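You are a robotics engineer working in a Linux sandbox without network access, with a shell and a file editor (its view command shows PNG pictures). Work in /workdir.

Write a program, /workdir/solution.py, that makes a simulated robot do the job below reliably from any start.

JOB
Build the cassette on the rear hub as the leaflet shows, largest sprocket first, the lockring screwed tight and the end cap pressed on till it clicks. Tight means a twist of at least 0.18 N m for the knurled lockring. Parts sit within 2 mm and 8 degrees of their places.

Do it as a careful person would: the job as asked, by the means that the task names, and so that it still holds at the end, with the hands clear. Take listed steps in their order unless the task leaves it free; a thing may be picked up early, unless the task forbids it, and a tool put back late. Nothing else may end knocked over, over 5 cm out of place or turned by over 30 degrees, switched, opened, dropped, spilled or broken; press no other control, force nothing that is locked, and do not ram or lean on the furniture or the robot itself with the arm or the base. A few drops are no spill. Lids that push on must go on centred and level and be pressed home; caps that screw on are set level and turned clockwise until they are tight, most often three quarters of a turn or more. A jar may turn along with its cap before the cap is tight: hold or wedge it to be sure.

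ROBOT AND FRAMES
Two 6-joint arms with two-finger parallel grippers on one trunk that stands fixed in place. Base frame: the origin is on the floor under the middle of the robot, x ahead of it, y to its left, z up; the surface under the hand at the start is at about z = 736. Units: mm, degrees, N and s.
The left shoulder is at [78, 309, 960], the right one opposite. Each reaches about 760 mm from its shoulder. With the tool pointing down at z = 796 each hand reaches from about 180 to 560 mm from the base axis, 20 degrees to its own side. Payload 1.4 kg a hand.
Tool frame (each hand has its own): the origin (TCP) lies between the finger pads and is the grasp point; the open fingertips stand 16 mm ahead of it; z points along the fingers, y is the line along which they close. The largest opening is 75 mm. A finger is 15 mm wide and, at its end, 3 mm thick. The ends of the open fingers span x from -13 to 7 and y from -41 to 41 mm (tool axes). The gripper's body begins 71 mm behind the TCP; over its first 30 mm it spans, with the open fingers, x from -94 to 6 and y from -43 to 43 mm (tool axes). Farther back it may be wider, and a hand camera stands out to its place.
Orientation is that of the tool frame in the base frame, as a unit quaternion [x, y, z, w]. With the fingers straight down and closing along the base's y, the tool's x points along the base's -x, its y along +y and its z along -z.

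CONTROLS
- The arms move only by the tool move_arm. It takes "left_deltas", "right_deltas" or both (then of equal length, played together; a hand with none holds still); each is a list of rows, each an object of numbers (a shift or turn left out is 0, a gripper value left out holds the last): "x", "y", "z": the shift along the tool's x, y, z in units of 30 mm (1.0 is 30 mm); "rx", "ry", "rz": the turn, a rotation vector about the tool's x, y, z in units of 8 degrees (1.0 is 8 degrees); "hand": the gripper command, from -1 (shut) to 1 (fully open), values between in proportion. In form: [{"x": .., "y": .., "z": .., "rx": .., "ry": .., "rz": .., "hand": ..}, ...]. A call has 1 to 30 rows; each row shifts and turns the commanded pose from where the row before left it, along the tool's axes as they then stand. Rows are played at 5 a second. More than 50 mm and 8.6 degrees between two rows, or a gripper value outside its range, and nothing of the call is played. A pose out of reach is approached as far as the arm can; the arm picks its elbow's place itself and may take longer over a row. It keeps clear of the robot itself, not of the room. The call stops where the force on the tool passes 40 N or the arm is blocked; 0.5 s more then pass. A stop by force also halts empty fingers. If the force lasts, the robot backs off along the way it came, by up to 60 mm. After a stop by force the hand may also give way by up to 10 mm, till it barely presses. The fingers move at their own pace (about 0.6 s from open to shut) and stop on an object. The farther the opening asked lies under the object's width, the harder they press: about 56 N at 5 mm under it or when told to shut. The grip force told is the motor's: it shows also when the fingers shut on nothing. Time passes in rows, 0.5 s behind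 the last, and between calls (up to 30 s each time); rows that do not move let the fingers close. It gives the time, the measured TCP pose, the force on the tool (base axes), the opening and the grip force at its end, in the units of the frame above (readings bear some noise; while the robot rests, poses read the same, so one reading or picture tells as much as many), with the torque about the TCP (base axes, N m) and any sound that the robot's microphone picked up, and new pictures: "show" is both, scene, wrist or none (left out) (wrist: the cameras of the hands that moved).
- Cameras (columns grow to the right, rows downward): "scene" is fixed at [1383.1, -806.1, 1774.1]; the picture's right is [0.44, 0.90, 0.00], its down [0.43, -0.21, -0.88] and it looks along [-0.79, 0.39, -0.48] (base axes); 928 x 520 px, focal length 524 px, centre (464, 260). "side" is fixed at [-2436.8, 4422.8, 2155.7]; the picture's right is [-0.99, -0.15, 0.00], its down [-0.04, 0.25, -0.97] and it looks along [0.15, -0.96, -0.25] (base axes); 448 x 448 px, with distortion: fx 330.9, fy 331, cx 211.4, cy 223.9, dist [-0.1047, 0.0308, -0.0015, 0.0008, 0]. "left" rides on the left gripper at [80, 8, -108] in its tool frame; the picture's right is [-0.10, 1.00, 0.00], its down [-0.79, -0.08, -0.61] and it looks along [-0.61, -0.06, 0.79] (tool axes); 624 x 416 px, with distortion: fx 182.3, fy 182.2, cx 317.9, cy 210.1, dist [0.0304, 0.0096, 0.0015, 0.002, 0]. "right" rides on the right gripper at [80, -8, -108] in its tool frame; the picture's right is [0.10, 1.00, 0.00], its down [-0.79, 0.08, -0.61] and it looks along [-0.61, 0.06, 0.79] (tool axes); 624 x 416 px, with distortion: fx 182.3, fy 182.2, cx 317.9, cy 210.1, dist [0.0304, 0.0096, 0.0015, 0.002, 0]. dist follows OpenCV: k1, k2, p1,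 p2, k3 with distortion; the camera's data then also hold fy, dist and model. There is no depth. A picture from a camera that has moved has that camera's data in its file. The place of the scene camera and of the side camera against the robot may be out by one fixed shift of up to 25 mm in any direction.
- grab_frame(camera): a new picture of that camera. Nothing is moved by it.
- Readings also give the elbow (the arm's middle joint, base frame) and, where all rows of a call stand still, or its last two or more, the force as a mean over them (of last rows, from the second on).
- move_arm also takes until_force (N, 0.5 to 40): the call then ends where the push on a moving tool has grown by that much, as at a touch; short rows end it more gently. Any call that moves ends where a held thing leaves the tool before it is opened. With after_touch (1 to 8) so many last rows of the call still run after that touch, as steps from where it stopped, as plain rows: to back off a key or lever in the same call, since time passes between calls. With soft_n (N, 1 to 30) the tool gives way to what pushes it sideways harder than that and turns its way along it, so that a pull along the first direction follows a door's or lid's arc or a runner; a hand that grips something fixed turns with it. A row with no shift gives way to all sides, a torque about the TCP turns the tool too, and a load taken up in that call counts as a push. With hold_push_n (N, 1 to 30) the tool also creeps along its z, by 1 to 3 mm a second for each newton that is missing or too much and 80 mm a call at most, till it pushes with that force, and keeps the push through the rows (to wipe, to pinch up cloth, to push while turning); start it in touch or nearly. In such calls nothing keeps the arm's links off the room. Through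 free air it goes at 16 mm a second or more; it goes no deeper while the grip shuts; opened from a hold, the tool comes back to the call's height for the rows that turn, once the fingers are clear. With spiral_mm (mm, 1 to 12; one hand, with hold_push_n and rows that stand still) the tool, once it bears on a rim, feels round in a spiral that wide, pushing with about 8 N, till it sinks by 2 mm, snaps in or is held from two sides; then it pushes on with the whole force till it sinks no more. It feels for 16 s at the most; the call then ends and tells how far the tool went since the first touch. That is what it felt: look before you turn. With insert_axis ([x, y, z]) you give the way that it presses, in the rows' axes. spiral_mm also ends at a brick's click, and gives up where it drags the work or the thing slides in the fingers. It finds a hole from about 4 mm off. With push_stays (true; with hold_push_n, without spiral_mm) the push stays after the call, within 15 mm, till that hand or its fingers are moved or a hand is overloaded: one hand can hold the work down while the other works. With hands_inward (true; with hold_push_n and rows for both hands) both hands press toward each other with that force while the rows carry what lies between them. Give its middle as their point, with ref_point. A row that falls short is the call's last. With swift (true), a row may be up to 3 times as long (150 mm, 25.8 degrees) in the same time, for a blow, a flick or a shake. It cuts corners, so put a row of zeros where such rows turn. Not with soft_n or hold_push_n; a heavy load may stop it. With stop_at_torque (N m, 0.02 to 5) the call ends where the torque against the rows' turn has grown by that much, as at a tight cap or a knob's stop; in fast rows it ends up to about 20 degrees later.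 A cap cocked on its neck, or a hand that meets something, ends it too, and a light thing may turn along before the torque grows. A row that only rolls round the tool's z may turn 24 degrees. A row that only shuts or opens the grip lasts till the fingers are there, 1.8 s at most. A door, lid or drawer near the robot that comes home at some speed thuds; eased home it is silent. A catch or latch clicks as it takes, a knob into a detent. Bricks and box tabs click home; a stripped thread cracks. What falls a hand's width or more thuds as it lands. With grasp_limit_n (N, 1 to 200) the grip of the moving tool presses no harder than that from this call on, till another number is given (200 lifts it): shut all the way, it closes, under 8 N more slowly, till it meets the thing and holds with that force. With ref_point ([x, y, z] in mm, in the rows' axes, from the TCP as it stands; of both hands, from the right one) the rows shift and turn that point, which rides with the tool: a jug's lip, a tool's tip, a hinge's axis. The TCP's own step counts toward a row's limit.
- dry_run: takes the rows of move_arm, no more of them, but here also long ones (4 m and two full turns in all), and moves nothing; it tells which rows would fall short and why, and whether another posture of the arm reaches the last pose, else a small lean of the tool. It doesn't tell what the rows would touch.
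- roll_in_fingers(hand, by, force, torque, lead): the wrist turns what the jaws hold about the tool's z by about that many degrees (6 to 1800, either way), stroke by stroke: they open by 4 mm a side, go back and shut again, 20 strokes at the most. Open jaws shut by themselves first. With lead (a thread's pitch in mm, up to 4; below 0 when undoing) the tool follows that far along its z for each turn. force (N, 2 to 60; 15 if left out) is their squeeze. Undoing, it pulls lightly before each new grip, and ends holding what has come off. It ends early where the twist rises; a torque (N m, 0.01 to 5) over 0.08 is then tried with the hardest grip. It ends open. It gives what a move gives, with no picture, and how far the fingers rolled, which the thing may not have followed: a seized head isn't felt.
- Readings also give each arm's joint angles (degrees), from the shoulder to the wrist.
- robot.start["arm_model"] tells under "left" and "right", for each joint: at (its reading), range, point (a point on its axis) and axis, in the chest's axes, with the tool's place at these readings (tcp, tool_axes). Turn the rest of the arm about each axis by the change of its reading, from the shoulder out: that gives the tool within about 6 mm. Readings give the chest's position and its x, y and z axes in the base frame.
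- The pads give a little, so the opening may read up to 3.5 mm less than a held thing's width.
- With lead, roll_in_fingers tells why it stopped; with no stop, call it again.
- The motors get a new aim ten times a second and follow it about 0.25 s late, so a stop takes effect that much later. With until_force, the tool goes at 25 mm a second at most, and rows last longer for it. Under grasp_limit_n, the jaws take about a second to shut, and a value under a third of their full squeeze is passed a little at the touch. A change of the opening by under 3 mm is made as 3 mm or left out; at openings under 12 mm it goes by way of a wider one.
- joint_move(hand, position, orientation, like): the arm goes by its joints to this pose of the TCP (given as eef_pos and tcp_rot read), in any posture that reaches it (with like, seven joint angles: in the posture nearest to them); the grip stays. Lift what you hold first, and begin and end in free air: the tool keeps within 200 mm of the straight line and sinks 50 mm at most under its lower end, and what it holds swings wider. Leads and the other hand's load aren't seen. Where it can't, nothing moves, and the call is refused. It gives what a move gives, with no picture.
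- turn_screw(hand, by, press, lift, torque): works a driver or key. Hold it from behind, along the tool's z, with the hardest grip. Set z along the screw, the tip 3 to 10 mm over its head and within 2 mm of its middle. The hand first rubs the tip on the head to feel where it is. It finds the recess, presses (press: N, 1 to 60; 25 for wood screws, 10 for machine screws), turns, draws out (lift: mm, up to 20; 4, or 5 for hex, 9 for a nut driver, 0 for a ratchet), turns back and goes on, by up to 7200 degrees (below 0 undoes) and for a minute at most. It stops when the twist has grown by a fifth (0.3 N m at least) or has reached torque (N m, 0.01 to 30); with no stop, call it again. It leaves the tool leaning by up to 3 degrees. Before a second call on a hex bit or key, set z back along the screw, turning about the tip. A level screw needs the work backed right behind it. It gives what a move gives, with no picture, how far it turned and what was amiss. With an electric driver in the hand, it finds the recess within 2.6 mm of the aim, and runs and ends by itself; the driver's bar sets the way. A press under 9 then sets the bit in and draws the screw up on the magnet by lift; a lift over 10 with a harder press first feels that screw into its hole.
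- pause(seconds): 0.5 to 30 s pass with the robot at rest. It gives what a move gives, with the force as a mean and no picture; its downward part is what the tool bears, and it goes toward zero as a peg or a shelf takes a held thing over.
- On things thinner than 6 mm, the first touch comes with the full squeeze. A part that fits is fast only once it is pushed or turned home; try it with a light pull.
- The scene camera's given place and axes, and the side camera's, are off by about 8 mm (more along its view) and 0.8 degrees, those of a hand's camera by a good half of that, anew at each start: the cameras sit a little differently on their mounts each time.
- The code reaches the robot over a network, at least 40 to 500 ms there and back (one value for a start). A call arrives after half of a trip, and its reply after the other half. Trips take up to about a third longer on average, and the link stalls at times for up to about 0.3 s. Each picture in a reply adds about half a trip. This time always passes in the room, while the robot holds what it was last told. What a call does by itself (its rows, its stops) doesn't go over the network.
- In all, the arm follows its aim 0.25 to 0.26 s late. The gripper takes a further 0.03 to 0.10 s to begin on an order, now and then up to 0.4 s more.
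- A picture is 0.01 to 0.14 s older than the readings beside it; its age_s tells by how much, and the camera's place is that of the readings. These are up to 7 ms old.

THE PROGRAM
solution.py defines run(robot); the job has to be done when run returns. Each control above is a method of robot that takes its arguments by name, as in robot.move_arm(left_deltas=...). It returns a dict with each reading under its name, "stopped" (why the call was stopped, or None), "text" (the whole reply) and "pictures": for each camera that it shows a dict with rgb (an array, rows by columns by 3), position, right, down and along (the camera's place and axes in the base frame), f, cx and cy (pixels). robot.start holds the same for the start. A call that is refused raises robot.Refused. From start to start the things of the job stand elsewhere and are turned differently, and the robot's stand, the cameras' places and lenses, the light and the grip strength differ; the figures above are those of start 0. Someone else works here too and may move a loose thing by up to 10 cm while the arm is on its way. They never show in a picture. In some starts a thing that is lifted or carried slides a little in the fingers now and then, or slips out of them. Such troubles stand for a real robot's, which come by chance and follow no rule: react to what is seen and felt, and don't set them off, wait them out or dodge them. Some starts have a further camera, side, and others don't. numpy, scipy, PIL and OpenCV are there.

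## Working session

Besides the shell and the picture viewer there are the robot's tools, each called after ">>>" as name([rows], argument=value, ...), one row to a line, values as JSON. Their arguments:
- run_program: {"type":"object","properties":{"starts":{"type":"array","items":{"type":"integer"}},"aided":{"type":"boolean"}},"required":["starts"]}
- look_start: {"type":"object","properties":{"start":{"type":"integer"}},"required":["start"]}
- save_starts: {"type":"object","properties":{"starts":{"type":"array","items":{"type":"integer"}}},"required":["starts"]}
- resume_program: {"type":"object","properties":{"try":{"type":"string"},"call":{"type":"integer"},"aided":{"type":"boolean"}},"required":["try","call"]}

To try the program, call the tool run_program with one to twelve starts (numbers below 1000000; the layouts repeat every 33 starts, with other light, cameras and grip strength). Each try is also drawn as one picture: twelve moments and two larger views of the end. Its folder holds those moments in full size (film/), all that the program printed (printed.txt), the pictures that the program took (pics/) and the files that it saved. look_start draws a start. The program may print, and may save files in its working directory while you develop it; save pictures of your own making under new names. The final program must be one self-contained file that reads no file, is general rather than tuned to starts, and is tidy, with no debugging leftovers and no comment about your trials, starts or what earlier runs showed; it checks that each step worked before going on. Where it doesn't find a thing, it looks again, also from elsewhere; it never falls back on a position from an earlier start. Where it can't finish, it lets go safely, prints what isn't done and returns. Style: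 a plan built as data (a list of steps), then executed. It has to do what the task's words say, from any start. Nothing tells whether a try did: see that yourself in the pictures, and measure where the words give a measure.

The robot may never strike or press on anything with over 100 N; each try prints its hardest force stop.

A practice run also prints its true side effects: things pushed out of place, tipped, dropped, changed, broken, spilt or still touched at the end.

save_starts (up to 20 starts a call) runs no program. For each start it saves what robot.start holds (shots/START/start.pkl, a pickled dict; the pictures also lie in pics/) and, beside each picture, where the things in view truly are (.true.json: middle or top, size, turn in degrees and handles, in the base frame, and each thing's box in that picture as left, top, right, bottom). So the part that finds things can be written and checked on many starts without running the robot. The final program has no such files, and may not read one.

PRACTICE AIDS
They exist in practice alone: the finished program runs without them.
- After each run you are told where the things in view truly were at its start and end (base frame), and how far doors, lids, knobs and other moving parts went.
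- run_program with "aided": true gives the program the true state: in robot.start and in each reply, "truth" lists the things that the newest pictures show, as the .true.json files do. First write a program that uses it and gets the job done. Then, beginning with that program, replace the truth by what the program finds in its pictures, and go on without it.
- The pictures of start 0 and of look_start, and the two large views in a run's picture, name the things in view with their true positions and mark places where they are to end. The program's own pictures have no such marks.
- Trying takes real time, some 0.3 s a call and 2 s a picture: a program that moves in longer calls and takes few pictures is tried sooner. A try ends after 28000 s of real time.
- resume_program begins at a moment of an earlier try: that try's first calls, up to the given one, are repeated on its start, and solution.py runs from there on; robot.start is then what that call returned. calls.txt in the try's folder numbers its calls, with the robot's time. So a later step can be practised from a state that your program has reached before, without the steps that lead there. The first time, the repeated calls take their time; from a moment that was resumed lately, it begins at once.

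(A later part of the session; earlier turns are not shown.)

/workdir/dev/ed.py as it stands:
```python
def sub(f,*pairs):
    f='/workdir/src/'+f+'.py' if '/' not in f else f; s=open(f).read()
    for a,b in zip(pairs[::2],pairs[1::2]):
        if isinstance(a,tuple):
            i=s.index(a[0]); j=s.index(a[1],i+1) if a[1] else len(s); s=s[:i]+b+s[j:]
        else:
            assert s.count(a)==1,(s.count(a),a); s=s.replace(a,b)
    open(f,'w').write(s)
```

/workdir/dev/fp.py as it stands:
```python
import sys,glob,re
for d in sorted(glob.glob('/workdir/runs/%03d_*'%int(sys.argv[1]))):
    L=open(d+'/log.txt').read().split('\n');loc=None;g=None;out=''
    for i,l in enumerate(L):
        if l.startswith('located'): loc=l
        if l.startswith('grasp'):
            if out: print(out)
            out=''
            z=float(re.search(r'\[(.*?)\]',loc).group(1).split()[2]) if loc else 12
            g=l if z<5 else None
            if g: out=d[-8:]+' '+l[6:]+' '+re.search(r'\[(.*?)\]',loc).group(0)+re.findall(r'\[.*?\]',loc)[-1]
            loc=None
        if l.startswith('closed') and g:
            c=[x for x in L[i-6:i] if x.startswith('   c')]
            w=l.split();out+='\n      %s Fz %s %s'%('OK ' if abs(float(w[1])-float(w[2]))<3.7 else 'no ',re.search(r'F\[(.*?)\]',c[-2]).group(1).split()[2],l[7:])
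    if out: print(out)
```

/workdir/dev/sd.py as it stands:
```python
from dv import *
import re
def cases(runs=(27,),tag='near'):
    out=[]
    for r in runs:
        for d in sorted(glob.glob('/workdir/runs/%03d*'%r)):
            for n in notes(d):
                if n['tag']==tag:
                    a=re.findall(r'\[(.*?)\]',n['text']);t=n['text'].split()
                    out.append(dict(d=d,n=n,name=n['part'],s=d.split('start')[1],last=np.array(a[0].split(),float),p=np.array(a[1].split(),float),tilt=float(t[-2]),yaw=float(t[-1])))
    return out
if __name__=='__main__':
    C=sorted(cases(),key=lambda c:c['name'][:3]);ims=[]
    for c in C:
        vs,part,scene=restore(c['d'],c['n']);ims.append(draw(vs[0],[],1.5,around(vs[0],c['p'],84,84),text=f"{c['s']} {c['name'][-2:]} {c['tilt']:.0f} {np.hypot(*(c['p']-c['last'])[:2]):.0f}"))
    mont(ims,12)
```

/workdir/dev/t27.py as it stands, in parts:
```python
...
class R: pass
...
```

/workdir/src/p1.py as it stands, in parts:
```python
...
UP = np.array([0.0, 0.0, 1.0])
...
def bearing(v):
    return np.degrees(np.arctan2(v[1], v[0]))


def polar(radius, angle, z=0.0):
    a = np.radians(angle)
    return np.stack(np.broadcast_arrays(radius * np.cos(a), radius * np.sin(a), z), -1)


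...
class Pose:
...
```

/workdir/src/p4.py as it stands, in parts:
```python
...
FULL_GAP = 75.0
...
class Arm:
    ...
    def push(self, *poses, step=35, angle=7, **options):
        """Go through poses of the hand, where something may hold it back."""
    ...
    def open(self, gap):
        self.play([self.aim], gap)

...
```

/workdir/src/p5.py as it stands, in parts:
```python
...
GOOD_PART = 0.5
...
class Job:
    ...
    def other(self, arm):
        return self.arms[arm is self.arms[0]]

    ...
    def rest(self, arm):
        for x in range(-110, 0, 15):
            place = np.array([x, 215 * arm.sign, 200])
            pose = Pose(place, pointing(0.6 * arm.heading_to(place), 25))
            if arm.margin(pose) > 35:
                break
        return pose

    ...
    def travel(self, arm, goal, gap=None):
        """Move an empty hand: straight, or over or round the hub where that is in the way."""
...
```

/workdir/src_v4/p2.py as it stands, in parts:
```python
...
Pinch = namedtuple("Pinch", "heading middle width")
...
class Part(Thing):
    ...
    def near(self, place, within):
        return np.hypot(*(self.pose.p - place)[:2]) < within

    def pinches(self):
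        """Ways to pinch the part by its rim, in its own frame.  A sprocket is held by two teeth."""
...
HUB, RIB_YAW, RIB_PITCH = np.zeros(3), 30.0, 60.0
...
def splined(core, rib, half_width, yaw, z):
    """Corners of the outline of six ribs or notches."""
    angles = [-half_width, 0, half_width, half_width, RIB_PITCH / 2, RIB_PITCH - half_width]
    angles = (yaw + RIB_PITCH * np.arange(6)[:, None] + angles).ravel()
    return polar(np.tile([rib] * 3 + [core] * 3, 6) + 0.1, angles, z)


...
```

```bash
cd /workdir/dev; python fp.py 29; n=$(grep -n "c540 " ../runs/029_start21/log.txt | cut -d: -f1); sed -n "$((n-12)),$((n+3))p" ../runs/029_start21/log.txt | cut -c1-200; grep -B3 "out of reach" ../runs/029_start21/log.txt | cut -c1-50,120-270; grep -A22 -m1 "located sprocket 17" ../runs/029_start46/log.txt | cut -c1-120
```

```text
_start21 sprocket 17 right tilt 30 [-96.5 9.2 -0.1][-96.8 9.0 -0.0]
      OK  Fz 27.8 69.90 72.56 49.80 [10.4 0.9 0.2 -0.6 -2.9 0.0]
      no  Fz 27.5 61.50 72.56 4.20 [1.4 -1.2 0.4 -0.5 -0.8 0.2]
      no  Fz 28.5 62.90 72.56 2.80 [0.8 3.9 0.3 -0.4 -0.1 -0.3]
      no  Fz 29.8 63.20 72.56 3.50 [-1.0 -3.2 0.3 -0.4 -0.8 2.0]
_start21 sprocket 17 right tilt 45 [-69.4 8.0 0.1][-69.6 7.7 -0.0]
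      no  Fz 21.8 62.10 72.56 0.00 [6.0 9.3 0.5 2.2 -2.3 0.4]
      no  Fz 16.0 62.10 72.56 0.00 [6.9 10.6 0.7 2.7 -2.3 0.3]
      no  Fz 10.6 62.90 72.56 0.10 [7.5 10.3 0.5 2.1 -2.4 -1.4]
      no  Fz 13.0 62.30 72.56 0.20 [7.9 8.3 1.4 3.5 -1.6 1.0]
_start21 sprocket 17 right tilt 40 [-75.8 22.1 0.2][-72.9 20.4 -0.0]
_start21 sprocket 17 right tilt 40 [-75.8 22.0 0.3][-72.9 20.4 -0.0]
      OK  Fz 18.4 70.20 72.56 49.80 [7.1 1.6 -0.3 -1.3 -3.1 0.2]
      OK  Fz 20.1 70.20 72.56 49.60 [6.0 -1.8 -0.2 -1.1 -2.6 0.1]
      no  Fz 27.9 63.20 72.56 0.30 [1.3 1.4 0.2 -1.0 -1.1 -1.9]
      no  Fz 20.5 63.20 72.56 1.00 [0.6 -2.4 -0.1 -0.6 -1.4 1.8]
_start46 sprocket 17 left tilt 30 [-4.0 104.7 0.6][-4.2 104.4 -0.0]
      no  Fz 13.2 67.20 72.56 34.70 [1.1 0.6 0.3 -0.6 -0.5 -0.2]
      no  Fz 15.3 61.80 72.56 8.10 [1.9 -1.8 0.3 -0.4 -0.4 0.0]
      no  Fz 17.8 62.10 72.56 0.10 [3.6 -0.7 0.5 -0.3 0.3 -0.1]
      no  Fz 20.1 63.00 72.56 1.60 [-1.4 0.4 0.2 0.1 -0.2 0.6]
_start46 sprocket 17 left tilt 45 [7.7 90.0 0.3][8.2 89.4 -0.0]
      no  Fz 6.6 63.00 72.56 0.40 [7.9 -7.5 1.2 -2.7 -2.1 -1.0]
      no  Fz 9.5 62.10 72.56 0.00 [7.5 -6.0 2.8 -2.3 -2.0 -0.1]
      no  Fz 6.1 63.00 72.56 0.00 [4.0 -7.2 1.3 -2.5 -0.3 -1.4]
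      no  Fz 8.6 63.00 72.56 0.10 [4.4 -8.1 2.0 -2.0 -1.7 0.6]
_start46 sprocket 17 left tilt 35 [0.5 95.2 0.3][0.7 94.8 -0.0]
      OK  Fz 13.9 70.20 72.56 57.40 [4.4 -4.8 -0.0 -2.3 -0.9 0.1]
      no  Fz 15.4 62.10 72.56 0.00 [6.4 -1.8 2.1 -1.4 -0.9 0.1]
      no  Fz 8.0 62.40 72.56 3.00 [1.4 0.1 0.6 -0.7 0.4 -0.9]
      no  Fz 13.7 61.20 72.56 6.20 [-2.2 -1.0 0.3 -1.0 -0.3 0.9]
_start46 sprocket 17 left tilt 35 [4.5 80.6 0.2][4.1 79.0 -0.0]
      OK  Fz 11.1 70.20 72.56 57.50 [1.0 -0.5 0.3 -0.8 0.2 -0.2]
_start89 thin spacer 2 right tilt 20 [-95.9 -65.8 0.1][-95.9 -65.9 0.4]
      OK  Fz 19.3 39.80 41.00 48.50 [3.1 2.2 -0.6 0.7 -0.9 0.1]
   c531 t578 l 4r  p[437.8 141.7 776.4] F[-1.6 0.4 1.4] M[0.0, 0.02, 0.01] g74.8/0  
   c532 t579 l 1r  p[437.9 141.0 775.0] F[-1.4 0.8 1.0] M[0.06, 0.05, -0.01] g74.8/0  
   c533 t580 l 1r  p[438.2 141.0 774.9] F[-1.9 1.7 0.9] M[0.01, 0.03, -0.01] g62.1/49  
look left #114 0.63 [0.1 1.1 -0.2 -0.1 -0.0 0.1]
closed 62.10 64.49 49.40 [-0.0 1.5 -0.0 0.0 0.2 -0.1]
   c535 t582 l 3r  p[438.4 140.7 782.9] F[-0.1 1.0 -2.0] M[0.0, -0.01, -0.02] g62.1/49  
   c536 t583 l 18r  p[433.5 96.1 802.7] F[1.7 -0.4 -0.5] M[0.09, 0.02, 0.08] g52.2/0 stopped in row 6 (left hand): the held thing left the tool; the commanded pose is now the measured one stopped in r
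   c537 t586 r 0r {'seconds': 2} p[377.6 -191.7 946.5] F[0.8 1.1 0.4] M[0.02, 0.01, 0.01] g20.0/0  
drop sprocket 15 16 21 [-1.1 175.4 10.0] 18 -121.22
!! Failed('dropped')
!! dropped
   c539 t587 l 1r  p[433.5 96.3 802.7] F[0.2 0.4 -0.7] M[0.01, -0.01, 0.01] g74.2/0  
   c540 t589 l 7r  p[432.7 108.0 784.9] F[-0.1 -0.4 5.0] M[0.19, -0.01, 0.05] g73.9/0 stopped in row 3 (left hand): the force on the tool passed its limit at 49 N (the readings are from after the stop
!! stopped in row 3 (left hand): the force on the tool passed its limit at 49 N (the readings are from after the stop); the commanded pose is now the measured one
   c541 t590 r 5r  p[306.2 -263.6 949.8] F[2.7 0.6 1.6] M[-0.03, -0.08, -0.06] g20.0/0  stops so far: 1, the hardest at 49 N
   c542 t592 l 4r  p[434.1 105.6 830.1] F[0.1 -0.4 -1.8] M[-0.01, -0.01, 0.0] g74.2/0  stops so far: 1, the hardest at 49 N
stray sprocket 17 (#57,#58) [-75.9 22.0 0.3] (0.62
located sprocket 17 [-75.8 22.1 0.2] 0.67 true [-7
grasp sprocket 17 right tilt 40
   c194 t258 r 14r  p[357.6 -27.6 896.7] F[-0.1 1.hed as far as the arm can: row 10 (row 10: the arm would meet the other arm; short by 17.0 mm and 0.0 degrees)
   c195 t259 r 5r  p[357.6 -27.6 896.6] F[0.4 0.3 d as far as the arm can: row 1 (row 1: the arm would meet the other arm; short by 26.0 mm and 0.0 degrees)
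--
stray sprocket 17 (#65,#66) [-75.8 22.1 0.2] (0.63
located sprocket 17 [-75.8 22.0 0.3] 0.66 true [-7
grasp sprocket 17 right tilt 40
   c215 t294 r 14r  p[357.8 -27.2 889.7] F[-0.1 0.hed as far as the arm can: row 10 (row 10: the arm would meet the other arm; short by 11.0 mm and 0.0 degrees)
   c216 t295 r 5r  p[357.7 -27.2 887.3] F[-1.8 -3.hed as far as the arm can: row 1 (row 1: the arm would meet the other arm; short by 20.0 mm and 0.0 degrees)
   c217 t296 r 5r  p[357.5 -27.2 886.7] F[0.7 0.2  as far as the arm can: row 1 (row 1: the arm would meet the other arm; short by 20.0 mm and 0.0 degrees)
   c218 t297 r 5r  p[357.5 -27.2 886.7] F[0.5 0.5 d as far as the arm can: row 1 (row 1: the arm would meet the other arm; short by 20.0 mm and 0.0 degrees)
   c219 t298 r 5r  p[357.5 -27.2 886.7] F[0.2 -0.3hed as far as the arm can: row 1 (row 1: the arm would meet the other arm; short by 20.0 mm and 0.0 degrees)
   c220 t298 r 5r  p[357.5 -27.2 886.7] F[0.0 1.0 d as far as the arm can: row 1 (row 1: the arm would meet the other arm; short by 19.0 mm and 0.0 degrees)
   c221 t299 r 5r  p[357.5 -27.2 886.7] F[-0.1 0.8ed as far as the arm can: row 1 (row 1: the arm would meet the other arm; short by 21.0 mm and 0.0 degrees)
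   c222 t300 r 5r  p[357.5 -27.2 886.7] F[0.8 0.4  as far as the arm can: row 1 (row 1: the arm would meet the other arm; short by 21.0 mm and 0.0 degrees)
   c223 t301 r 5r  p[357.5 -27.2 886.7] F[0.1 0.1  as far as the arm can: row 1 (row 1: the arm would meet the other arm; short by 21.0 mm and 0.0 degrees)
   c224 t302 r 5r  p[357.5 -27.2 886.7] F[0.3 -0.3ed as far as the arm can: row 1 (row 1: the arm would meet the other arm; short by 21.0 mm and 0.0 degrees)
   c225 t302 r 5r  p[357.5 -27.2 886.7] F[0.3 0.4 d as far as the arm can: row 1 (row 1: the arm would meet the other arm; short by 20.0 mm and 0.0 degrees)
   c226 t303 r 5r  p[357.5 -27.2 886.7] F[1.3 0.2 d as far as the arm can: row 1 (row 1: the arm would meet the other arm; short by 19.0 mm and 0.0 degrees)
   c227 t304 r 5r  p[357.5 -27.2 886.7] F[1.1 0.3  as far as the arm can: row 1 (row 1: the arm would meet the other arm; short by 20.0 mm and 0.0 degrees)
   c228 t305 r 5r  p[357.5 -27.2 886.7] F[0.8 1.3 as far as the arm can: row 1 (row 1: the arm would meet the other arm; short by 20.0 mm and 0.0 degrees)
   c229 t306 r 5r  p[357.5 -27.2 886.7] F[1.3 0.1 as far as the arm can: row 1 (row 1: the arm would meet the other arm; short by 21.0 mm and 0.0 degrees)
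   c230 t306 r 5r  p[357.5 -27.2 886.7] F[0.6 1.3 as far as the arm can: row 1 (row 1: the arm would meet the other arm; short by 21.0 mm and 0.0 degrees)
   c231 t307 r 5r  p[357.5 -27.2 886.7] F[0.2 0.9  as far as the arm can: row 1 (row 1: the arm would meet the other arm; short by 20.0 mm and 0.0 degrees)
   c232 t308 r 5r  p[357.5 -27.2 886.7] F[0.6 0.4  as far as the arm can: row 1 (row 1: the arm would meet the other arm; short by 20.0 mm and 0.0 degrees)
   c233 t309 r 5r  p[357.5 -27.2 886.7] F[-0.3 0.3d as far as the arm can: row 1 (row 1: the arm would meet the other arm; short by 19.0 mm and 0.0 degrees)
   c234 t310 r 5r  p[357.5 -27.2 886.7] F[1.4 1.3 d as far as the arm can: row 1 (row 1: the arm would meet the other arm; short by 21.0 mm and 0.0 degrees)
   c235 t310 r 5r  p[357.5 -27.2 886.7] F[0.6 0.4  as far as the arm can: row 1 (row 1: the arm would meet the other arm; short by 20.0 mm and 0.0 degrees)
   c236 t311 r 5r  p[357.5 -27.2 886.7] F[0.8 0.5  as far as the arm can: row 1 (row 1: the arm would meet the other arm; short by 21.0 mm and 0.0 degrees)
   c237 t312 r 5r  p[357.5 -27.2 886.7] F[0.1 0.9 d as far as the arm can: row 1 (row 1: the arm would meet the other arm; short by 20.0 mm and 0.0 degrees)
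   c238 t313 r 5r  p[357.5 -27.2 886.7] F[0.4 0.7 d as far as the arm can: row 1 (row 1: the arm would meet the other arm; short by 20.0 mm and 0.0 degrees)
   c239 t314 r 5r  p[357.5 -27.2 886.7] F[0.1 0.2 as far as the arm can: row 1 (row 1: the arm would meet the other arm; short by 21.0 mm and 0.0 degrees)
   c240 t314 r 5r  p[357.5 -27.2 886.7] F[0.7 0.9  as far as the arm can: row 1 (row 1: the arm would meet the other arm; short by 19.0 mm and 0.0 degrees)
   c241 t315 r 5r  p[357.5 -27.2 886.7] F[1.5 0.9 d as far as the arm can: row 1 (row 1: the arm would meet the other arm; short by 20.0 mm and 0.0 degrees)
   c242 t316 r 5r  p[357.5 -27.2 886.7] F[0.8 -0.1ed as far as the arm can: row 1 (row 1: the arm would meet the other arm; short by 21.0 mm and 0.0 degrees)
   c243 t317 r 5r  p[357.5 -27.2 886.7] F[1.0 1.2 as far as the arm can: row 1 (row 1: the arm would meet the other arm; short by 20.0 mm and 0.0 degrees)
   c244 t318 r 5r  p[357.5 -27.2 886.7] F[0.8 -0.2d as far as the arm can: row 1 (row 1: the arm would meet the other arm; short by 21.0 mm and 0.0 degrees)
   c245 t318 r 5r  p[357.5 -27.2 886.7] F[0.9 0.6 d as far as the arm can: row 1 (row 1: the arm would meet the other arm; short by 20.0 mm and 0.0 degrees)
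   c246 t319 r 5r  p[357.5 -27.2 886.7] F[0.6 -0.2ed as far as the arm can: row 1 (row 1: the arm would meet the other arm; short by 20.0 mm and 0.0 degrees)
   c247 t320 r 5r  p[357.5 -27.2 886.7] F[0.1 0.6 d as far as the arm can: row 1 (row 1: the arm would meet the other arm; short by 21.0 mm and 0.0 degrees)
   c248 t321 r 5r  p[357.5 -27.2 886.7] F[0.0 0.6 d as far as the arm can: row 1 (row 1: the arm would meet the other arm; short by 20.0 mm and 0.0 degrees)
   c249 t322 r 5r  p[357.5 -27.2 886.7] F[0.5 0.1  as far as the arm can: row 1 (row 1: the arm would meet the other arm; short by 20.0 mm and 0.0 degrees)
   c250 t322 r 5r  p[357.5 -27.2 886.7] F[0.5 0.3 as far as the arm can: row 1 (row 1: the arm would meet the other arm; short by 21.0 mm and 0.0 degrees)
   c251 t323 r 5r  p[357.5 -27.2 886.7] F[-0.1 -0.ched as far as the arm can: row 1 (row 1: the arm would meet the other arm; short by 20.0 mm and 0.0 degrees)
   c252 t324 r 5r  p[357.5 -27.2 886.7] F[1.2 0.2 d as far as the arm can: row 1 (row 1: the arm would meet the other arm; short by 20.0 mm and 0.0 degrees)
   c253 t325 r 5r  p[357.5 -27.2 886.7] F[0.7 0.5 d as far as the arm can: row 1 (row 1: the arm would meet the other arm; short by 20.0 mm and 0.0 degrees)
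   c254 t326 r 5r  p[357.5 -27.2 886.7] F[1.1 0.2 d as far as the arm can: row 1 (row 1: the arm would meet the other arm; short by 21.0 mm and 0.0 degrees)
   c255 t326 r 5r  p[357.5 -27.2 886.7] F[0.1 1.3 d as far as the arm can: row 1 (row 1: the arm would meet the other arm; short by 20.0 mm and 0.0 degrees)
   c256 t327 r 5r  p[357.5 -27.2 886.7] F[0.1 0.1 as far as the arm can: row 1 (row 1: the arm would meet the other arm; short by 21.0 mm and 0.0 degrees)
   c257 t328 r 5r  p[357.5 -27.2 886.7] F[0.6 0.5 d as far as the arm can: row 1 (row 1: the arm would meet the other arm; short by 20.0 mm and 0.0 degrees)
   c258 t329 r 5r  p[357.5 -27.2 886.7] F[1.2 0.1 d as far as the arm can: row 1 (row 1: the arm would meet the other arm; short by 20.0 mm and 0.0 degrees)
   c259 t330 r 5r  p[357.5 -27.2 886.7] F[0.6 0.2  as far as the arm can: row 1 (row 1: the arm would meet the other arm; short by 20.0 mm and 0.0 degrees)
   c260 t330 r 5r  p[357.5 -27.2 886.7] F[1.2 0.3 as far as the arm can: row 1 (row 1: the arm would meet the other arm; short by 20.0 mm and 0.0 degrees)
   c261 t331 r 5r  p[357.5 -27.2 886.7] F[0.8 0.5 d as far as the arm can: row 1 (row 1: the arm would meet the other arm; short by 21.0 mm and 0.0 degrees)
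   c262 t332 r 5r  p[357.5 -27.2 886.7] F[-0.1 0.7d as far as the arm can: row 1 (row 1: the arm would meet the other arm; short by 19.0 mm and 0.0 degrees)
   c263 t333 r 5r  p[357.5 -27.2 886.7] F[2.0 0.3  as far as the arm can: row 1 (row 1: the arm would meet the other arm; short by 21.0 mm and 0.0 degrees)
   c264 t334 r 5r  p[357.5 -27.2 886.7] F[-0.1 1.3ed as far as the arm can: row 1 (row 1: the arm would meet the other arm; short by 21.0 mm and 0.0 degrees)
   c265 t334 r 5r  p[357.5 -27.2 886.7] F[0.1 -0.3ed as far as the arm can: row 1 (row 1: the arm would meet the other arm; short by 21.0 mm and 0.0 degrees)
   c266 t335 r 5r  p[357.5 -27.2 886.7] F[0.0 0.0 d as far as the arm can: row 1 (row 1: the arm would meet the other arm; short by 20.0 mm and 0.0 degrees)
   c267 t336 r 5r  p[357.5 -27.2 886.7] F[1.0 0.1 d as far as the arm can: row 1 (row 1: the arm would meet the other arm; short by 20.0 mm and 0.0 degrees)
   c268 t337 r 5r  p[357.5 -27.2 886.7] F[-0.7 1.1 as far as the arm can: row 1 (row 1: the arm would meet the other arm; short by 21.0 mm and 0.0 degrees)
   c269 t338 r 5r  p[357.5 -27.2 886.7] F[-0.1 1.0ed as far as the arm can: row 1 (row 1: the arm would meet the other arm; short by 19.0 mm and 0.0 degrees)
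   c270 t338 r 5r  p[357.5 -27.2 886.7] F[0.3 -0.3as far as the arm can: row 1 (row 1: the arm would meet the other arm; short by 21.0 mm and 0.0 degrees)
   c271 t339 r 5r  p[357.5 -27.2 886.7] F[0.2 0.9 as far as the arm can: row 1 (row 1: the arm would meet the other arm; short by 21.0 mm and 0.0 degrees)
   c272 t340 r 5r  p[357.5 -27.2 886.7] F[0.6 0.5 d as far as the arm can: row 1 (row 1: the arm would meet the other arm; short by 20.0 mm and 0.0 degrees)
   c273 t341 r 5r  p[357.5 -27.2 886.7] F[0.1 1.5 as far as the arm can: row 1 (row 1: the arm would meet the other arm; short by 21.0 mm and 0.0 degrees)
   c274 t342 r 5r  p[357.5 -27.2 886.7] F[1.1 0.9 d as far as the arm can: row 1 (row 1: the arm would meet the other arm; short by 20.0 mm and 0.0 degrees)
   c275 t342 r 5r  p[357.5 -27.2 886.7] F[0.2 1.4 d as far as the arm can: row 1 (row 1: the arm would meet the other arm; short by 20.0 mm and 0.0 degrees)
   c276 t343 r 5r  p[357.5 -27.2 886.7] F[-0.5 0.5d as far as the arm can: row 1 (row 1: the arm would meet the other arm; short by 21.0 mm and 0.0 degrees)
   c277 t344 r 5r  p[357.5 -27.2 886.7] F[0.5 0.6 d as far as the arm can: row 1 (row 1: the arm would meet the other arm; short by 21.0 mm and 0.0 degrees)
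   c278 t345 r 5r  p[357.5 -27.2 886.7] F[0.2 0.6  as far as the arm can: row 1 (row 1: the arm would meet the other arm; short by 21.0 mm and 0.0 degrees)
   c279 t346 r 5r  p[357.5 -27.2 886.7] F[-0.5 0.9ed as far as the arm can: row 1 (row 1: the arm would meet the other arm; short by 20.0 mm and 0.0 degrees)
   c280 t346 r 5r  p[357.5 -27.2 886.7] F[0.1 0.1 d as far as the arm can: row 1 (row 1: the arm would meet the other arm; short by 20.0 mm and 0.0 degrees)
   c281 t347 r 5r  p[357.5 -27.2 886.7] F[0.2 0.4 d as far as the arm can: row 1 (row 1: the arm would meet the other arm; short by 20.0 mm and 0.0 degrees)
   c282 t348 r 5r  p[357.5 -27.2 886.7] F[0.5 0.0 d as far as the arm can: row 1 (row 1: the arm would meet the other arm; short by 20.0 mm and 0.0 degrees)
< truncated lines 129-137 >
... 20.0 mm and 0.0 degrees)
   c292 t356 r 5r  p[357.5 -27.2 886.7] F[-0.1 0.1 as far as the arm can: row 1 (row 1: the arm would meet the other arm; short by 20.0 mm and 0.0 degrees)
   c293 t357 r 5r  p[357.5 -27.2 886.7] F[0.3 -0.3 as far as the arm can: row 1 (row 1: the arm would meet the other arm; short by 20.0 mm and 0.0 degrees)
   c294 t358 r 5r  p[357.5 -27.2 886.7] F[0.8 0.4 d as far as the arm can: row 1 (row 1: the arm would meet the other arm; short by 20.0 mm and 0.0 degrees)
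   c295 t358 r 5r  p[357.5 -27.2 886.7] F[0.9 0.4 d as far as the arm can: row 1 (row 1: the arm would meet the other arm; short by 20.0 mm and 0.0 degrees)
   c296 t359 r 5r  p[357.5 -27.2 886.7] F[0.3 1.2 d as far as the arm can: row 1 (row 1: the arm would meet the other arm; short by 21.0 mm and 0.0 degrees)
   c297 t360 r 5r  p[357.5 -27.2 886.7] F[0.4 0.4 as far as the arm can: row 1 (row 1: the arm would meet the other arm; short by 20.0 mm and 0.0 degrees)
   c298 t361 r 5r  p[357.5 -27.2 886.7] F[0.3 0.3  as far as the arm can: row 1 (row 1: the arm would meet the other arm; short by 20.0 mm and 0.0 degrees)
   c299 t362 r 5r  p[357.5 -27.2 886.7] F[0.1 1.3  as far as the arm can: row 1 (row 1: the arm would meet the other arm; short by 21.0 mm and 0.0 degrees)
   c300 t362 r 5r  p[357.5 -27.2 886.7] F[1.0 0.9  as far as the arm can: row 1 (row 1: the arm would meet the other arm; short by 21.0 mm and 0.0 degrees)
   c301 t363 r 5r  p[357.5 -27.2 886.7] F[0.1 0.3 as far as the arm can: row 1 (row 1: the arm would meet the other arm; short by 20.0 mm and 0.0 degrees)
   c302 t364 r 5r  p[357.5 -27.2 886.7] F[1.2 -0.2d as far as the arm can: row 1 (row 1: the arm would meet the other arm; short by 20.0 mm and 0.0 degrees)
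   c303 t365 r 5r  p[357.5 -27.2 886.7] F[0.0 -0.1hed as far as the arm can: row 1 (row 1: the arm would meet the other arm; short by 21.0 mm and 0.0 degrees)
   c304 t366 r 5r  p[357.5 -27.2 886.7] F[-0.4 0.2ed as far as the arm can: row 1 (row 1: the arm would meet the other arm; short by 20.0 mm and 0.0 degrees)
   c305 t366 r 5r  p[357.5 -27.2 886.7] F[0.5 0.2 d as far as the arm can: row 1 (row 1: the arm would meet the other arm; short by 21.0 mm and 0.0 degrees)
   c306 t367 r 5r  p[357.5 -27.2 886.7] F[0.1 0.9 d as far as the arm can: row 1 (row 1: the arm would meet the other arm; short by 20.0 mm and 0.0 degrees)
   c307 t368 r 5r  p[357.5 -27.2 886.7] F[0.8 0.9  as far as the arm can: row 1 (row 1: the arm would meet the other arm; short by 20.0 mm and 0.0 degrees)
   c308 t369 r 5r  p[357.5 -27.2 886.7] F[0.8 1.3 d as far as the arm can: row 1 (row 1: the arm would meet the other arm; short by 21.0 mm and 0.0 degrees)
   c309 t370 r 5r  p[357.5 -27.2 886.7] F[1.2 1.3 as far as the arm can: row 1 (row 1: the arm would meet the other arm; short by 20.0 mm and 0.0 degrees)
   c310 t370 r 5r  p[357.5 -27.2 886.7] F[0.5 1.0 d as far as the arm can: row 1 (row 1: the arm would meet the other arm; short by 21.0 mm and 0.0 degrees)
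   c311 t371 r 5r  p[357.5 -27.2 886.7] F[0.0 0.4 d as far as the arm can: row 1 (row 1: the arm would meet the other arm; short by 20.0 mm and 0.0 degrees)
   c312 t372 r 5r  p[357.5 -27.2 886.7] F[0.3 -0.2ed as far as the arm can: row 1 (row 1: the arm would meet the other arm; short by 20.0 mm and 0.0 degrees)
   c313 t373 r 5r  p[357.5 -27.2 886.7] F[1.1 1.1  as far as the arm can: row 1 (row 1: the arm would meet the other arm; short by 20.0 mm and 0.0 degrees)
   c314 t374 r 5r  p[357.5 -27.2 886.7] F[0.7 0.1 d as far as the arm can: row 1 (row 1: the arm would meet the other arm; short by 20.0 mm and 0.0 degrees)
   c315 t374 r 5r  p[357.5 -27.2 886.7] F[0.7 0.2  as far as the arm can: row 1 (row 1: the arm would meet the other arm; short by 21.0 mm and 0.0 degrees)
   c316 t375 r 5r  p[357.5 -27.2 886.7] F[0.7 -0.5ed as far as the arm can: row 1 (row 1: the arm would meet the other arm; short by 21.0 mm and 0.0 degrees)
   c317 t376 r 5r  p[357.5 -27.2 886.7] F[1.4 0.1 d as far as the arm can: row 1 (row 1: the arm would meet the other arm; short by 21.0 mm and 0.0 degrees)
   c318 t377 r 5r  p[357.5 -27.2 886.7] F[-0.1 0.8d as far as the arm can: row 1 (row 1: the arm would meet the other arm; short by 20.0 mm and 0.0 degrees)
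   c319 t378 r 5r  p[357.5 -27.2 886.7] F[-0.3 0.4d as far as the arm can: row 1 (row 1: the arm would meet the other arm; short by 20.0 mm and 0.0 degrees)
   c320 t378 r 5r  p[357.4 -27.2 886.7] F[0.6 0.5  as far as the arm can: row 1 (row 1: the arm would meet the other arm; short by 20.0 mm and 0.0 degrees)
   c321 t379 r 5r  p[357.4 -27.2 886.7] F[0.8 -0.6d as far as the arm can: row 1 (row 1: the arm would meet the other arm; short by 20.0 mm and 0.0 degrees)
   c322 t380 r 5r  p[357.4 -27.2 886.7] F[-0.2 0.7d as far as the arm can: row 1 (row 1: the arm would meet the other arm; short by 20.0 mm and 0.0 degrees)
   c323 t381 r 5r  p[357.4 -27.2 886.7] F[0.1 0.6 d as far as the arm can: row 1 (row 1: the arm would meet the other arm; short by 21.0 mm and 0.0 degrees)
   c324 t381 r 5r  p[357.4 -27.2 886.7] F[0.2 1.0  as far as the arm can: row 1 (row 1: the arm would meet the other arm; short by 20.0 mm and 0.0 degrees)
   c325 t382 r 5r  p[357.4 -27.2 886.7] F[0.7 -0.3 as far as the arm can: row 1 (row 1: the arm would meet the other arm; short by 20.0 mm and 0.0 degrees)
   c326 t383 r 5r  p[357.4 -27.2 886.7] F[0.2 0.5 d as far as the arm can: row 1 (row 1: the arm would meet the other arm; short by 20.0 mm and 0.0 degrees)
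   c327 t384 r 5r  p[357.4 -27.2 886.7] F[0.4 -0.2ed as far as the arm can: row 1 (row 1: the arm would meet the other arm; short by 21.0 mm and 0.0 degrees)
   c328 t385 r 5r  p[357.4 -27.2 886.7] F[-0.1 0.0d as far as the arm can: row 1 (row 1: the arm would meet the other arm; short by 21.0 mm and 0.0 degrees)
   c329 t385 r 5r  p[357.4 -27.2 886.7] F[0.3 -0.6d as far as the arm can: row 1 (row 1: the arm would meet the other arm; short by 21.0 mm and 0.0 degrees)
   c330 t386 r 5r  p[357.4 -27.2 886.7] F[-0.3 -0.hed as far as the arm can: row 1 (row 1: the arm would meet the other arm; short by 20.0 mm and 0.0 degrees)
   c331 t387 r 5r  p[357.4 -27.2 886.7] F[-0.6 1.1ed as far as the arm can: row 1 (row 1: the arm would meet the other arm; short by 20.0 mm and 0.0 degrees)
   c332 t388 r 5r  p[357.4 -27.2 886.7] F[0.4 0.2  as far as the arm can: row 1 (row 1: the arm would meet the other arm; short by 20.0 mm and 0.0 degrees)
   c333 t389 r 5r  p[357.4 -27.2 886.7] F[0.4 0.3 as far as the arm can: row 1 (row 1: the arm would meet the other arm; short by 21.0 mm and 0.0 degrees)
   c334 t389 r 5r  p[357.4 -27.2 886.7] F[0.0 0.9 as far as the arm can: row 1 (row 1: the arm would meet the other arm; short by 20.0 mm and 0.0 degrees)
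   c335 t390 r 5r  p[357.4 -27.2 886.7] F[0.3 0.6 d as far as the arm can: row 1 (row 1: the arm would meet the other arm; short by 21.0 mm and 0.0 degrees)
   c336 t391 r 5r  p[357.4 -27.2 886.7] F[-0.1 0.2 as far as the arm can: row 1 (row 1: the arm would meet the other arm; short by 21.0 mm and 0.0 degrees)
   c337 t392 r 5r  p[357.4 -27.2 886.7] F[0.7 1.2 as far as the arm can: row 1 (row 1: the arm would meet the other arm; short by 22.0 mm and 0.0 degrees)
   c338 t393 r 5r  p[357.4 -27.2 886.7] F[1.0 0.8 d as far as the arm can: row 1 (row 1: the arm would meet the other arm; short by 20.0 mm and 0.0 degrees)
   c339 t393 r 5r  p[357.4 -27.2 886.7] F[-0.1 -0.hed as far as the arm can: row 1 (row 1: the arm would meet the other arm; short by 21.0 mm and 0.0 degrees)
   c340 t394 r 5r  p[357.4 -27.2 886.7] F[0.5 0.3 as far as the arm can: row 1 (row 1: the arm would meet the other arm; short by 20.0 mm and 0.0 degrees)
   c341 t395 r 5r  p[357.4 -27.2 886.7] F[1.1 1.0 d as far as the arm can: row 1 (row 1: the arm would meet the other arm; short by 21.0 mm and 0.0 degrees)
   c342 t396 r 5r  p[357.4 -27.2 886.7] F[0.3 -0.1ed as far as the arm can: row 1 (row 1: the arm would meet the other arm; short by 20.0 mm and 0.0 degrees)
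   c343 t397 r 5r  p[357.4 -27.2 886.7] F[0.4 1.4 d as far as the arm can: row 1 (row 1: the arm would meet the other arm; short by 21.0 mm and 0.0 degrees)
   c344 t397 r 5r  p[357.4 -27.2 886.7] F[0.1 0.3 d as far as the arm can: row 1 (row 1: the arm would meet the other arm; short by 21.0 mm and 0.0 degrees)
   c345 t398 r 5r  p[357.4 -27.2 886.7] F[1.0 0.7 d as far as the arm can: row 1 (row 1: the arm would meet the other arm; short by 20.0 mm and 0.0 degrees)
   c346 t399 r 5r  p[357.4 -27.2 886.7] F[-0.3 -0.hed as far as the arm can: row 1 (row 1: the arm would meet the other arm; short by 21.0 mm and 0.0 degrees)
   c347 t400 r 5r  p[357.4 -27.2 886.7] F[0.5 -0.1hed as far as the arm can: row 1 (row 1: the arm would meet the other arm; short by 20.0 mm and 0.0 degrees)
   c348 t401 r 5r  p[357.4 -27.2 886.7] F[0.0 0.7 d as far as the arm can: row 1 (row 1: the arm would meet the other arm; short by 20.0 mm and 0.0 degrees)
   c349 t401 r 5r  p[357.4 -27.2 886.7] F[1.0 0.0 d as far as the arm can: row 1 (row 1: the arm would meet the other arm; short by 20.0 mm and 0.0 degrees)
   c350 t402 r 5r  p[357.4 -27.2 886.7] F[0.1 0.1 d as far as the arm can: row 1 (row 1: the arm would meet the other arm; short by 21.0 mm and 0.0 degrees)
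   c351 t403 r 5r  p[357.4 -27.2 886.7] F[-0.3 0.2ed as far as the arm can: row 1 (row 1: the arm would meet the other arm; short by 21.0 mm and 0.0 degrees)
   c352 t404 r 5r  p[357.4 -27.2 886.7] F[0.3 1.5  as far as the arm can: row 1 (row 1: the arm would meet the other arm; short by 21.0 mm and 0.0 degrees)
   c353 t405 r 5r  p[357.4 -27.2 886.7] F[-0.5 0.8 as far as the arm can: row 1 (row 1: the arm would meet the other arm; short by 20.0 mm and 0.0 degrees)
   c354 t405 r 5r  p[357.4 -27.2 886.7] F[-0.1 0.2ed as far as the arm can: row 1 (row 1: the arm would meet the other arm; short by 20.0 mm and 0.0 degrees)
   c355 t406 r 5r  p[357.4 -27.2 886.7] F[0.9 -0.4ed as far as the arm can: row 1 (row 1: the arm would meet the other arm; short by 20.0 mm and 0.0 degrees)
   c356 t407 r 5r  p[357.4 -27.2 886.7] F[1.2 0.6 d as far as the arm can: row 1 (row 1: the arm would meet the other arm; short by 21.0 mm and 0.0 degrees)
   c357 t408 r 5r  p[357.4 -27.2 886.7] F[0.6 0.6  as far as the arm can: row 1 (row 1: the arm would meet the other arm; short by 21.0 mm and 0.0 degrees)
   c358 t408 r 5r  p[357.4 -27.2 886.7] F[1.4 0.5 d as far as the arm can: row 1 (row 1: the arm would meet the other arm; short by 20.0 mm and 0.0 degrees)
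   c359 t409 r 5r  p[357.4 -27.2 886.7] F[-0.1 -0.ed as far as the arm can: row 1 (row 1: the arm would meet the other arm; short by 21.0 mm and 0.0 degrees)
   c360 t410 r 5r  p[357.4 -27.2 886.7] F[0.4 0.3 d as far as the arm can: row 1 (row 1: the arm would meet the other arm; short by 20.0 mm and 0.0 degrees)
   c361 t411 r 5r  p[357.4 -27.2 886.7] F[-0.1 -0.hed as far as the arm can: row 1 (row 1: the arm would meet the other arm; short by 21.0 mm and 0.0 degrees)
   c362 t412 r 5r  p[357.4 -27.2 886.7] F[0.1 -0.4ed as far as the arm can: row 1 (row 1: the arm would meet the other arm; short by 21.0 mm and 0.0 degrees)
   c363 t412 r 5r  p[357.4 -27.2 886.7] F[0.3 1.7 ed as far as the arm can: row 1 (row 1: the arm would meet the other arm; short by 20.0 mm and 0.0 degrees)
   c364 t413 r 5r  p[357.4 -27.2 886.7] F[-0.3 0.1ed as far as the arm can: row 1 (row 1: the arm would meet the other arm; short by 20.0 mm and 0.0 degrees)
   c365 t414 r 5r  p[357.4 -27.2 886.7] F[-0.5 0.4hed as far as the arm can: row 1 (row 1: the arm would meet the other arm; short by 21.0 mm and 0.0 degrees)
   c366 t415 r 5r  p[357.4 -27.2 886.7] F[0.7 0.3 as far as the arm can: row 1 (row 1: the arm would meet the other arm; short by 20.0 mm and 0.0 degrees)
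   c367 t416 r 5r  p[357.4 -27.2 886.7] F[0.6 -0.1ed as far as the arm can: row 1 (row 1: the arm would meet the other arm; short by 21.0 mm and 0.0 degrees)
   c368 t416 r 5r  p[357.4 -27.2 886.7] F[0.2 0.7 as far as the arm can: row 1 (row 1: the arm would meet the other arm; short by 19.0 mm and 0.0 degrees)
   c369 t417 r 5r  p[357.4 -27.2 886.7] F[1.6 1.0 as far as the arm can: row 1 (row 1: the arm would meet the other arm; short by 21.0 mm and 0.0 degrees)
   c370 t418 r 5r  p[357.4 -27.2 886.7] F[-0.1 0.6hed as far as the arm can: row 1 (row 1: the arm would meet the other arm; short by 21.0 mm and 0.0 degrees)
   c371 t419 r 5r  p[357.4 -27.2 886.7] F[0.7 0.7  as far as the arm can: row 1 (row 1: the arm would meet the other arm; short by 21.0 mm and 0.0 degrees)
   c372 t420 r 5r  p[357.4 -27.2 886.7] F[0.5 0.1 d as far as the arm can: row 1 (row 1: the arm would meet the other arm; short by 21.0 mm and 0.0 degrees)
   c373 t420 r 5r  p[357.4 -27.2 886.7] F[0.8 0.5  as far as the arm can: row 1 (row 1: the arm would meet the other arm; short by 21.0 mm and 0.0 degrees)
--
   c393 t440 r 1r  p[361.8 -29.7 765.5] F[-3.3 -1.
look right #70 0.56 [-0.2 -0.2 0.0 0.0 -0.1 0.1]
closed 70.20 72.56 49.60 [6.0 -1.8 -0.2 -1.1 -2.6 
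   c395 t441 r 1r  p[362.4 -29.7 767.2] F[-1.3 -2.hed as far as the arm can: row 1 (row 1: the arm can't take that pose from this posture; short by 0.0 mm and 3.0 degrees)
located sprocket 17 [-4.0 104.7 0.6] 0.43 true [-4.2 104.4 -0.0] 0 -89.99
grasp sprocket 17 left tilt 30
   c95 t125 l 9r  p[508.8 -5.1 819.8] F[-4.8 2.6 0.4] M[0.0, -0.02, 0.05] g75.0/0  
look left #34 0.64 [1.2 0.0 1.1 0.2 0.6 0.2]
onpost sprocket 17 (#34) 0.75 [0.0 0.1 0.0 -0.0 0.0 -0.0]
   c97 t127 l 5r  p[505.5 -5.5 780.3] F[1.6 -0.6 0.6] M[-0.02, 0.02, 0.05] g75.0/0  
look left #35 0.65 [-0.4 -0.3 -0.1 -0.1 -0.0 -0.0]
   c99 t128 l 1r  p[505.4 -6.1 779.3] F[1.9 -0.9 0.3] M[0.04, 0.05, 0.04] g75.0/0  
   c100 t129 l 1r  p[505.5 -6.4 779.2] F[0.6 0.0 1.2] M[0.05, 0.04, 0.02] g75.0/0  
   c101 t130 l 1r  p[505.4 -6.5 779.1] F[-1.3 2.0 0.6] M[0.04, 0.06, 0.01] g75.0/0  
   c102 t131 l 1r  p[506.5 -7.3 777.6] F[-4.9 2.6 0.8] M[-0.02, 0.04, 0.04] g75.0/0  
   c103 t131 l 1r  p[506.4 -7.4 777.4] F[-2.7 3.1 1.0] M[0.02, 0.02, 0.02] g75.0/0  
   c104 t132 l 1r  p[507.1 -8.2 776.8] F[1.9 -0.5 0.1] M[0.06, 0.09, 0.02] g75.0/0  
   c105 t133 l 1r  p[507.1 -8.1 776.7] F[0.3 0.0 1.0] M[0.02, 0.02, 0.03] g75.0/0  
   c106 t134 l 1r  p[505.2 -6.6 774.5] F[3.0 -1.6 -0.5] M[0.04, 0.03, 0.07] g75.0/0  
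   c107 t135 l 1r  p[504.8 -6.6 774.0] F[2.6 -1.9 -0.6] M[0.02, 0.04, 0.04] g75.0/0  
   c108 t136 l 5r  p[505.4 -6.4 770.2] F[-6.0 5.0 13.2] M[0.15, 0.04, 0.07] g74.7/0  
   c109 t138 l 1r  p[506.8 -7.0 770.3] F[-3.2 3.0 13.7] M[0.11, 0.1, 0.04] g67.2/35  
look left #36 0.55 [0.7 0.4 2.4 -0.3 -0.2 -0.1]
closed 67.20 72.56 34.70 [1.1 0.6 0.3 -0.6 -0.5 -0.2]
   c111 t139 l 1r  p[507.0 -7.6 770.1] F[-1.0 2.5 9.7] M[0.01, 0.23, -0.02] g75.0/0  
   c112 t140 l 3r  p[506.4 -7.3 773.3] F[-1.7 0.7 -1.4] M[-0.07, -0.02, 0.01] g75.0/0  
   c113 t141 l 1r  p[507.1 -8.1 776.3] F[-2.3 2.2 0.2] M[-0.01, 0.01, 0.02] g75.0/0  
```

```bash
cd /workdir/dev; for f in ../runs/0*/log.txt; do awk -v f=$f '/^grasp/{g=$0} /^   c.*left the tool/{print substr(f,9,12), g, $2,$4,$5,$6,$7,$14,$18}' $f; done | cut -c1-120; cat > e44.py <<'E'
from ed import sub
sub('p2','''Pinch = namedtuple("Pinch", "heading middle width")''','''Pinch = namedtuple("Pinch", "heading middle width play", defaults=[0])''',
('    def pinches(self):','BOARD ='),'''    def pinches(self, by_wall=False):
        """Ways to pinch the part by its rim, in its own frame.

        A sprocket is held by two teeth, or by its wall: by one tooth and the bore.
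        """
        level = max(self.height / 2, self.height - 3)
        if not self.teeth:
            return [Pinch(heading, level * UP, 2 * self.radius) for heading in range(0, 360, 10)]
        angles = np.arange(self.teeth) * 360 / self.teeth
        if by_wall:
            return [Pinch(angle + side, polar((self.radius + BORE) / 2, angle, level), self.radius - BORE, 7)
                    for angle in angles for side in (-90, 90)]
        tips = polar(self.radius, angles, level)
        return [Pinch(bearing(a - b) - 90, (a + b) / 2, np.linalg.norm(a - b))
                for skip in {self.teeth // 2, (self.teeth + 1) // 2}
                for a, b in zip(tips, np.roll(tips, skip, axis=0))]


''',
'HUB, RIB_YAW, RIB_PITCH = np.zeros(3), 30.0, 60.0','HUB, BORE, RIB_YAW, RIB_PITCH = np.zeros(3), 15.5, 30.0, 60.0',
'splined(15.5, 17.5','splined(BORE, 17.5')
sub('p4','''        while path:
            rows = []''','''        shortfall = 0
        while path:
            rows = []''',
'''                if np.linalg.norm(wanted.p - self.aim.p) > 25:
''','''                shortfall += 3 + np.linalg.norm(wanted.p - self.aim.p)
                if shortfall > 40:
''',
'min(1.0, float(2 * gap / FULL_GAP - 1))','float(np.clip(2 * gap / FULL_GAP - 1, -1, 1))')
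sub('p5','''            fits += [on_post] * (on_post.support > GOOD_PART + 0.05)
''','''            if on_post.support > GOOD_PART + 0.05:
                fits.append(on_post)
''',
'''        self.arm, self.part, self.width, self.depth, self.yaw = arm, part, pinch.width, depth, yaw
''','''        self.arm, self.part, self.depth, self.yaw = arm, part, depth, yaw
        self.width, self.play = pinch.width, pinch.play
''',
'''        return -3.7 < self.arm.gap - self.width < 1
''','''        return max(1, self.width - self.play - 3.7) < self.arm.gap < self.width + 1

    def close(self):
        self.arm.open(self.width - self.play - 10)
''',
'''        for roll in (0, 0, 1.5, -1.5):
''','''        for _ in range(4):
''',
'''                arm.push(pick + np.r_[-2.5 * press * UP, roll * pick.R[:, 0]], step=3)
            arm.open(grasp.width - 10)
''','''                arm.push(Pose(pick.p - press * (UP + 0.4 * np.cross(pick.R[:, 1], UP)), pick.R), step=2)
            grasp.close()
''',
'''            arm.open(grasp.width - 10)
''','''            grasp.close()
''',
'''    def rest(self, arm):
        for x in range(-110, 0, 15):
            place = np.array([x, 215 * arm.sign, 200])''','''    def rest(self, arm, aside=215):
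        for x in range(-110, 0, 15):
            place = np.array([x, aside * arm.sign, 200])''',
'def plan_grasp(self, part, depth, place):','def plan_grasp(self, part, depth, place, by_wall=False):',
'range(0, 61, 5), part.pinches())','range(0, 61, 5), part.pinches(by_wall))',
'''        grasp = self.plan_grasp(part, 4 if part.near(HUB, 15) else min(4, height), part.post)
''','''        on_hub = part.near(HUB, 15)
        grasp = self.plan_grasp(part, 4 if on_hub else min(4, height), part.post, by_wall=not on_hub)
        self.travel(self.other(grasp.arm), self.rest(self.other(grasp.arm), 300))
''')
E
python e44.py;  OMP_NUM_THREADS=1 python t27.py | tr '|' '\n' | grep FAIL
```

```text
017_start46/ grasp sprocket 17 left tilt 40 headings -6.06 -37.06 t74 17r p[472.1 127.8 917.4] g0.0/40 6
018_start46/ grasp sprocket 13 left tilt 40 t418 17r p[507.3 -4.5 918.8] g0.0/39 10
026_start35/ grasp thin spacer 1 right tilt 35 t248 30r p[388.3 18.0 809.1] g0.0/36 8
026_start89/ grasp sprocket 16 left tilt 35 t151 20r p[438.6 226.9 815.2] g0.0/42 4
028_start48/ grasp sprocket 15 left tilt 15 t621 22r p[467.9 281.3 809.9] g0.0/36 9
028_start48/ grasp sprocket 15 left tilt 15 t830 18r p[467.1 280.1 811.5] g0.0/41 4
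029_start21/ grasp sprocket 17 right tilt 30 t135 1r p[336.0 -39.3 766.3] g61.5/4 1
029_start21/ grasp sprocket 17 right tilt 40 t449 1r p[358.4 -26.2 767.4] g63.2/0 1
029_start21/ grasp sprocket 15 left tilt 20 t583 18r p[433.5 96.1 802.7] g52.2/0 6
029_start46/ grasp sprocket 17 left tilt 45 t217 1r p[522.6 -26.1 776.3] g62.1/0 1
029_start46/ grasp sprocket 17 left tilt 35 t289 1r p[516.9 -19.3 774.1] g62.1/0 1
029_start46/ grasp sprocket 17 left tilt 35 t298 1r p[512.2 -16.7 772.6] g62.4/3 1multiprocessing.pool.RemoteTraceback: 
"""
Traceback (most recent call last):
  File "/workdir/dev/t27.py", line 19, in one
    if part.flat: job.tidy(part)
                  ~~~~~~~~^^^^^^
  File "/workdir/src/p5.py", line 439, in tidy
    self.travel(self.other(grasp.arm), self.rest(self.other(grasp.arm), 300))
    ~~~~~~~~~~~^^^^^^^^^^^^^^^^^^^^^^^^^^^^^^^^^^^^^^^^^^^^^^^^^^^^^^^^^^^^^^
  File "/workdir/src/p5.py", line 369, in travel
    arm.move(*min(ways, key=trouble)[1:], gap=gap)
    ~~~~~~~~^^^^^^^^^^^^^^^^^^^^^^^^^^^^^^^^^^^^^^
  File "/workdir/src/p4.py", line 180, in move
    stopped = self.push(*poses, **options)
  File "/workdir/src/p4.py", line 176, in push
    return self.play(path[1:], **options)
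           ~~~~~~~~~^^^^^^^^^^^^^^^^^^^^^
  File "/workdir/src/p4.py", line 152, in play
    reply = self.job.reply = self.job.robot.move_arm(**{f"{self.side}_deltas": rows}, **options)
                             ^^^^^^^^^^^^^^^^^^^^^^^
AttributeError: 'R' object has no attribute 'move_arm'
"""

The above exception was the direct cause of the following exception:

Traceback (most recent call last):
  File "/workdir/dev/t27.py", line 25, in <module>
    print(*Pool(2).map(one,pickle.load(open('/tmp/poses.pkl','rb'))),sep=' | ')
           ~~~~~~~~~~~^^^^^^^^^^^^^^^^^^^^^^^^^^^^^^^^^^^^^^^^^^^^^^
AttributeError: 'R' object has no attribute 'move_arm'
```

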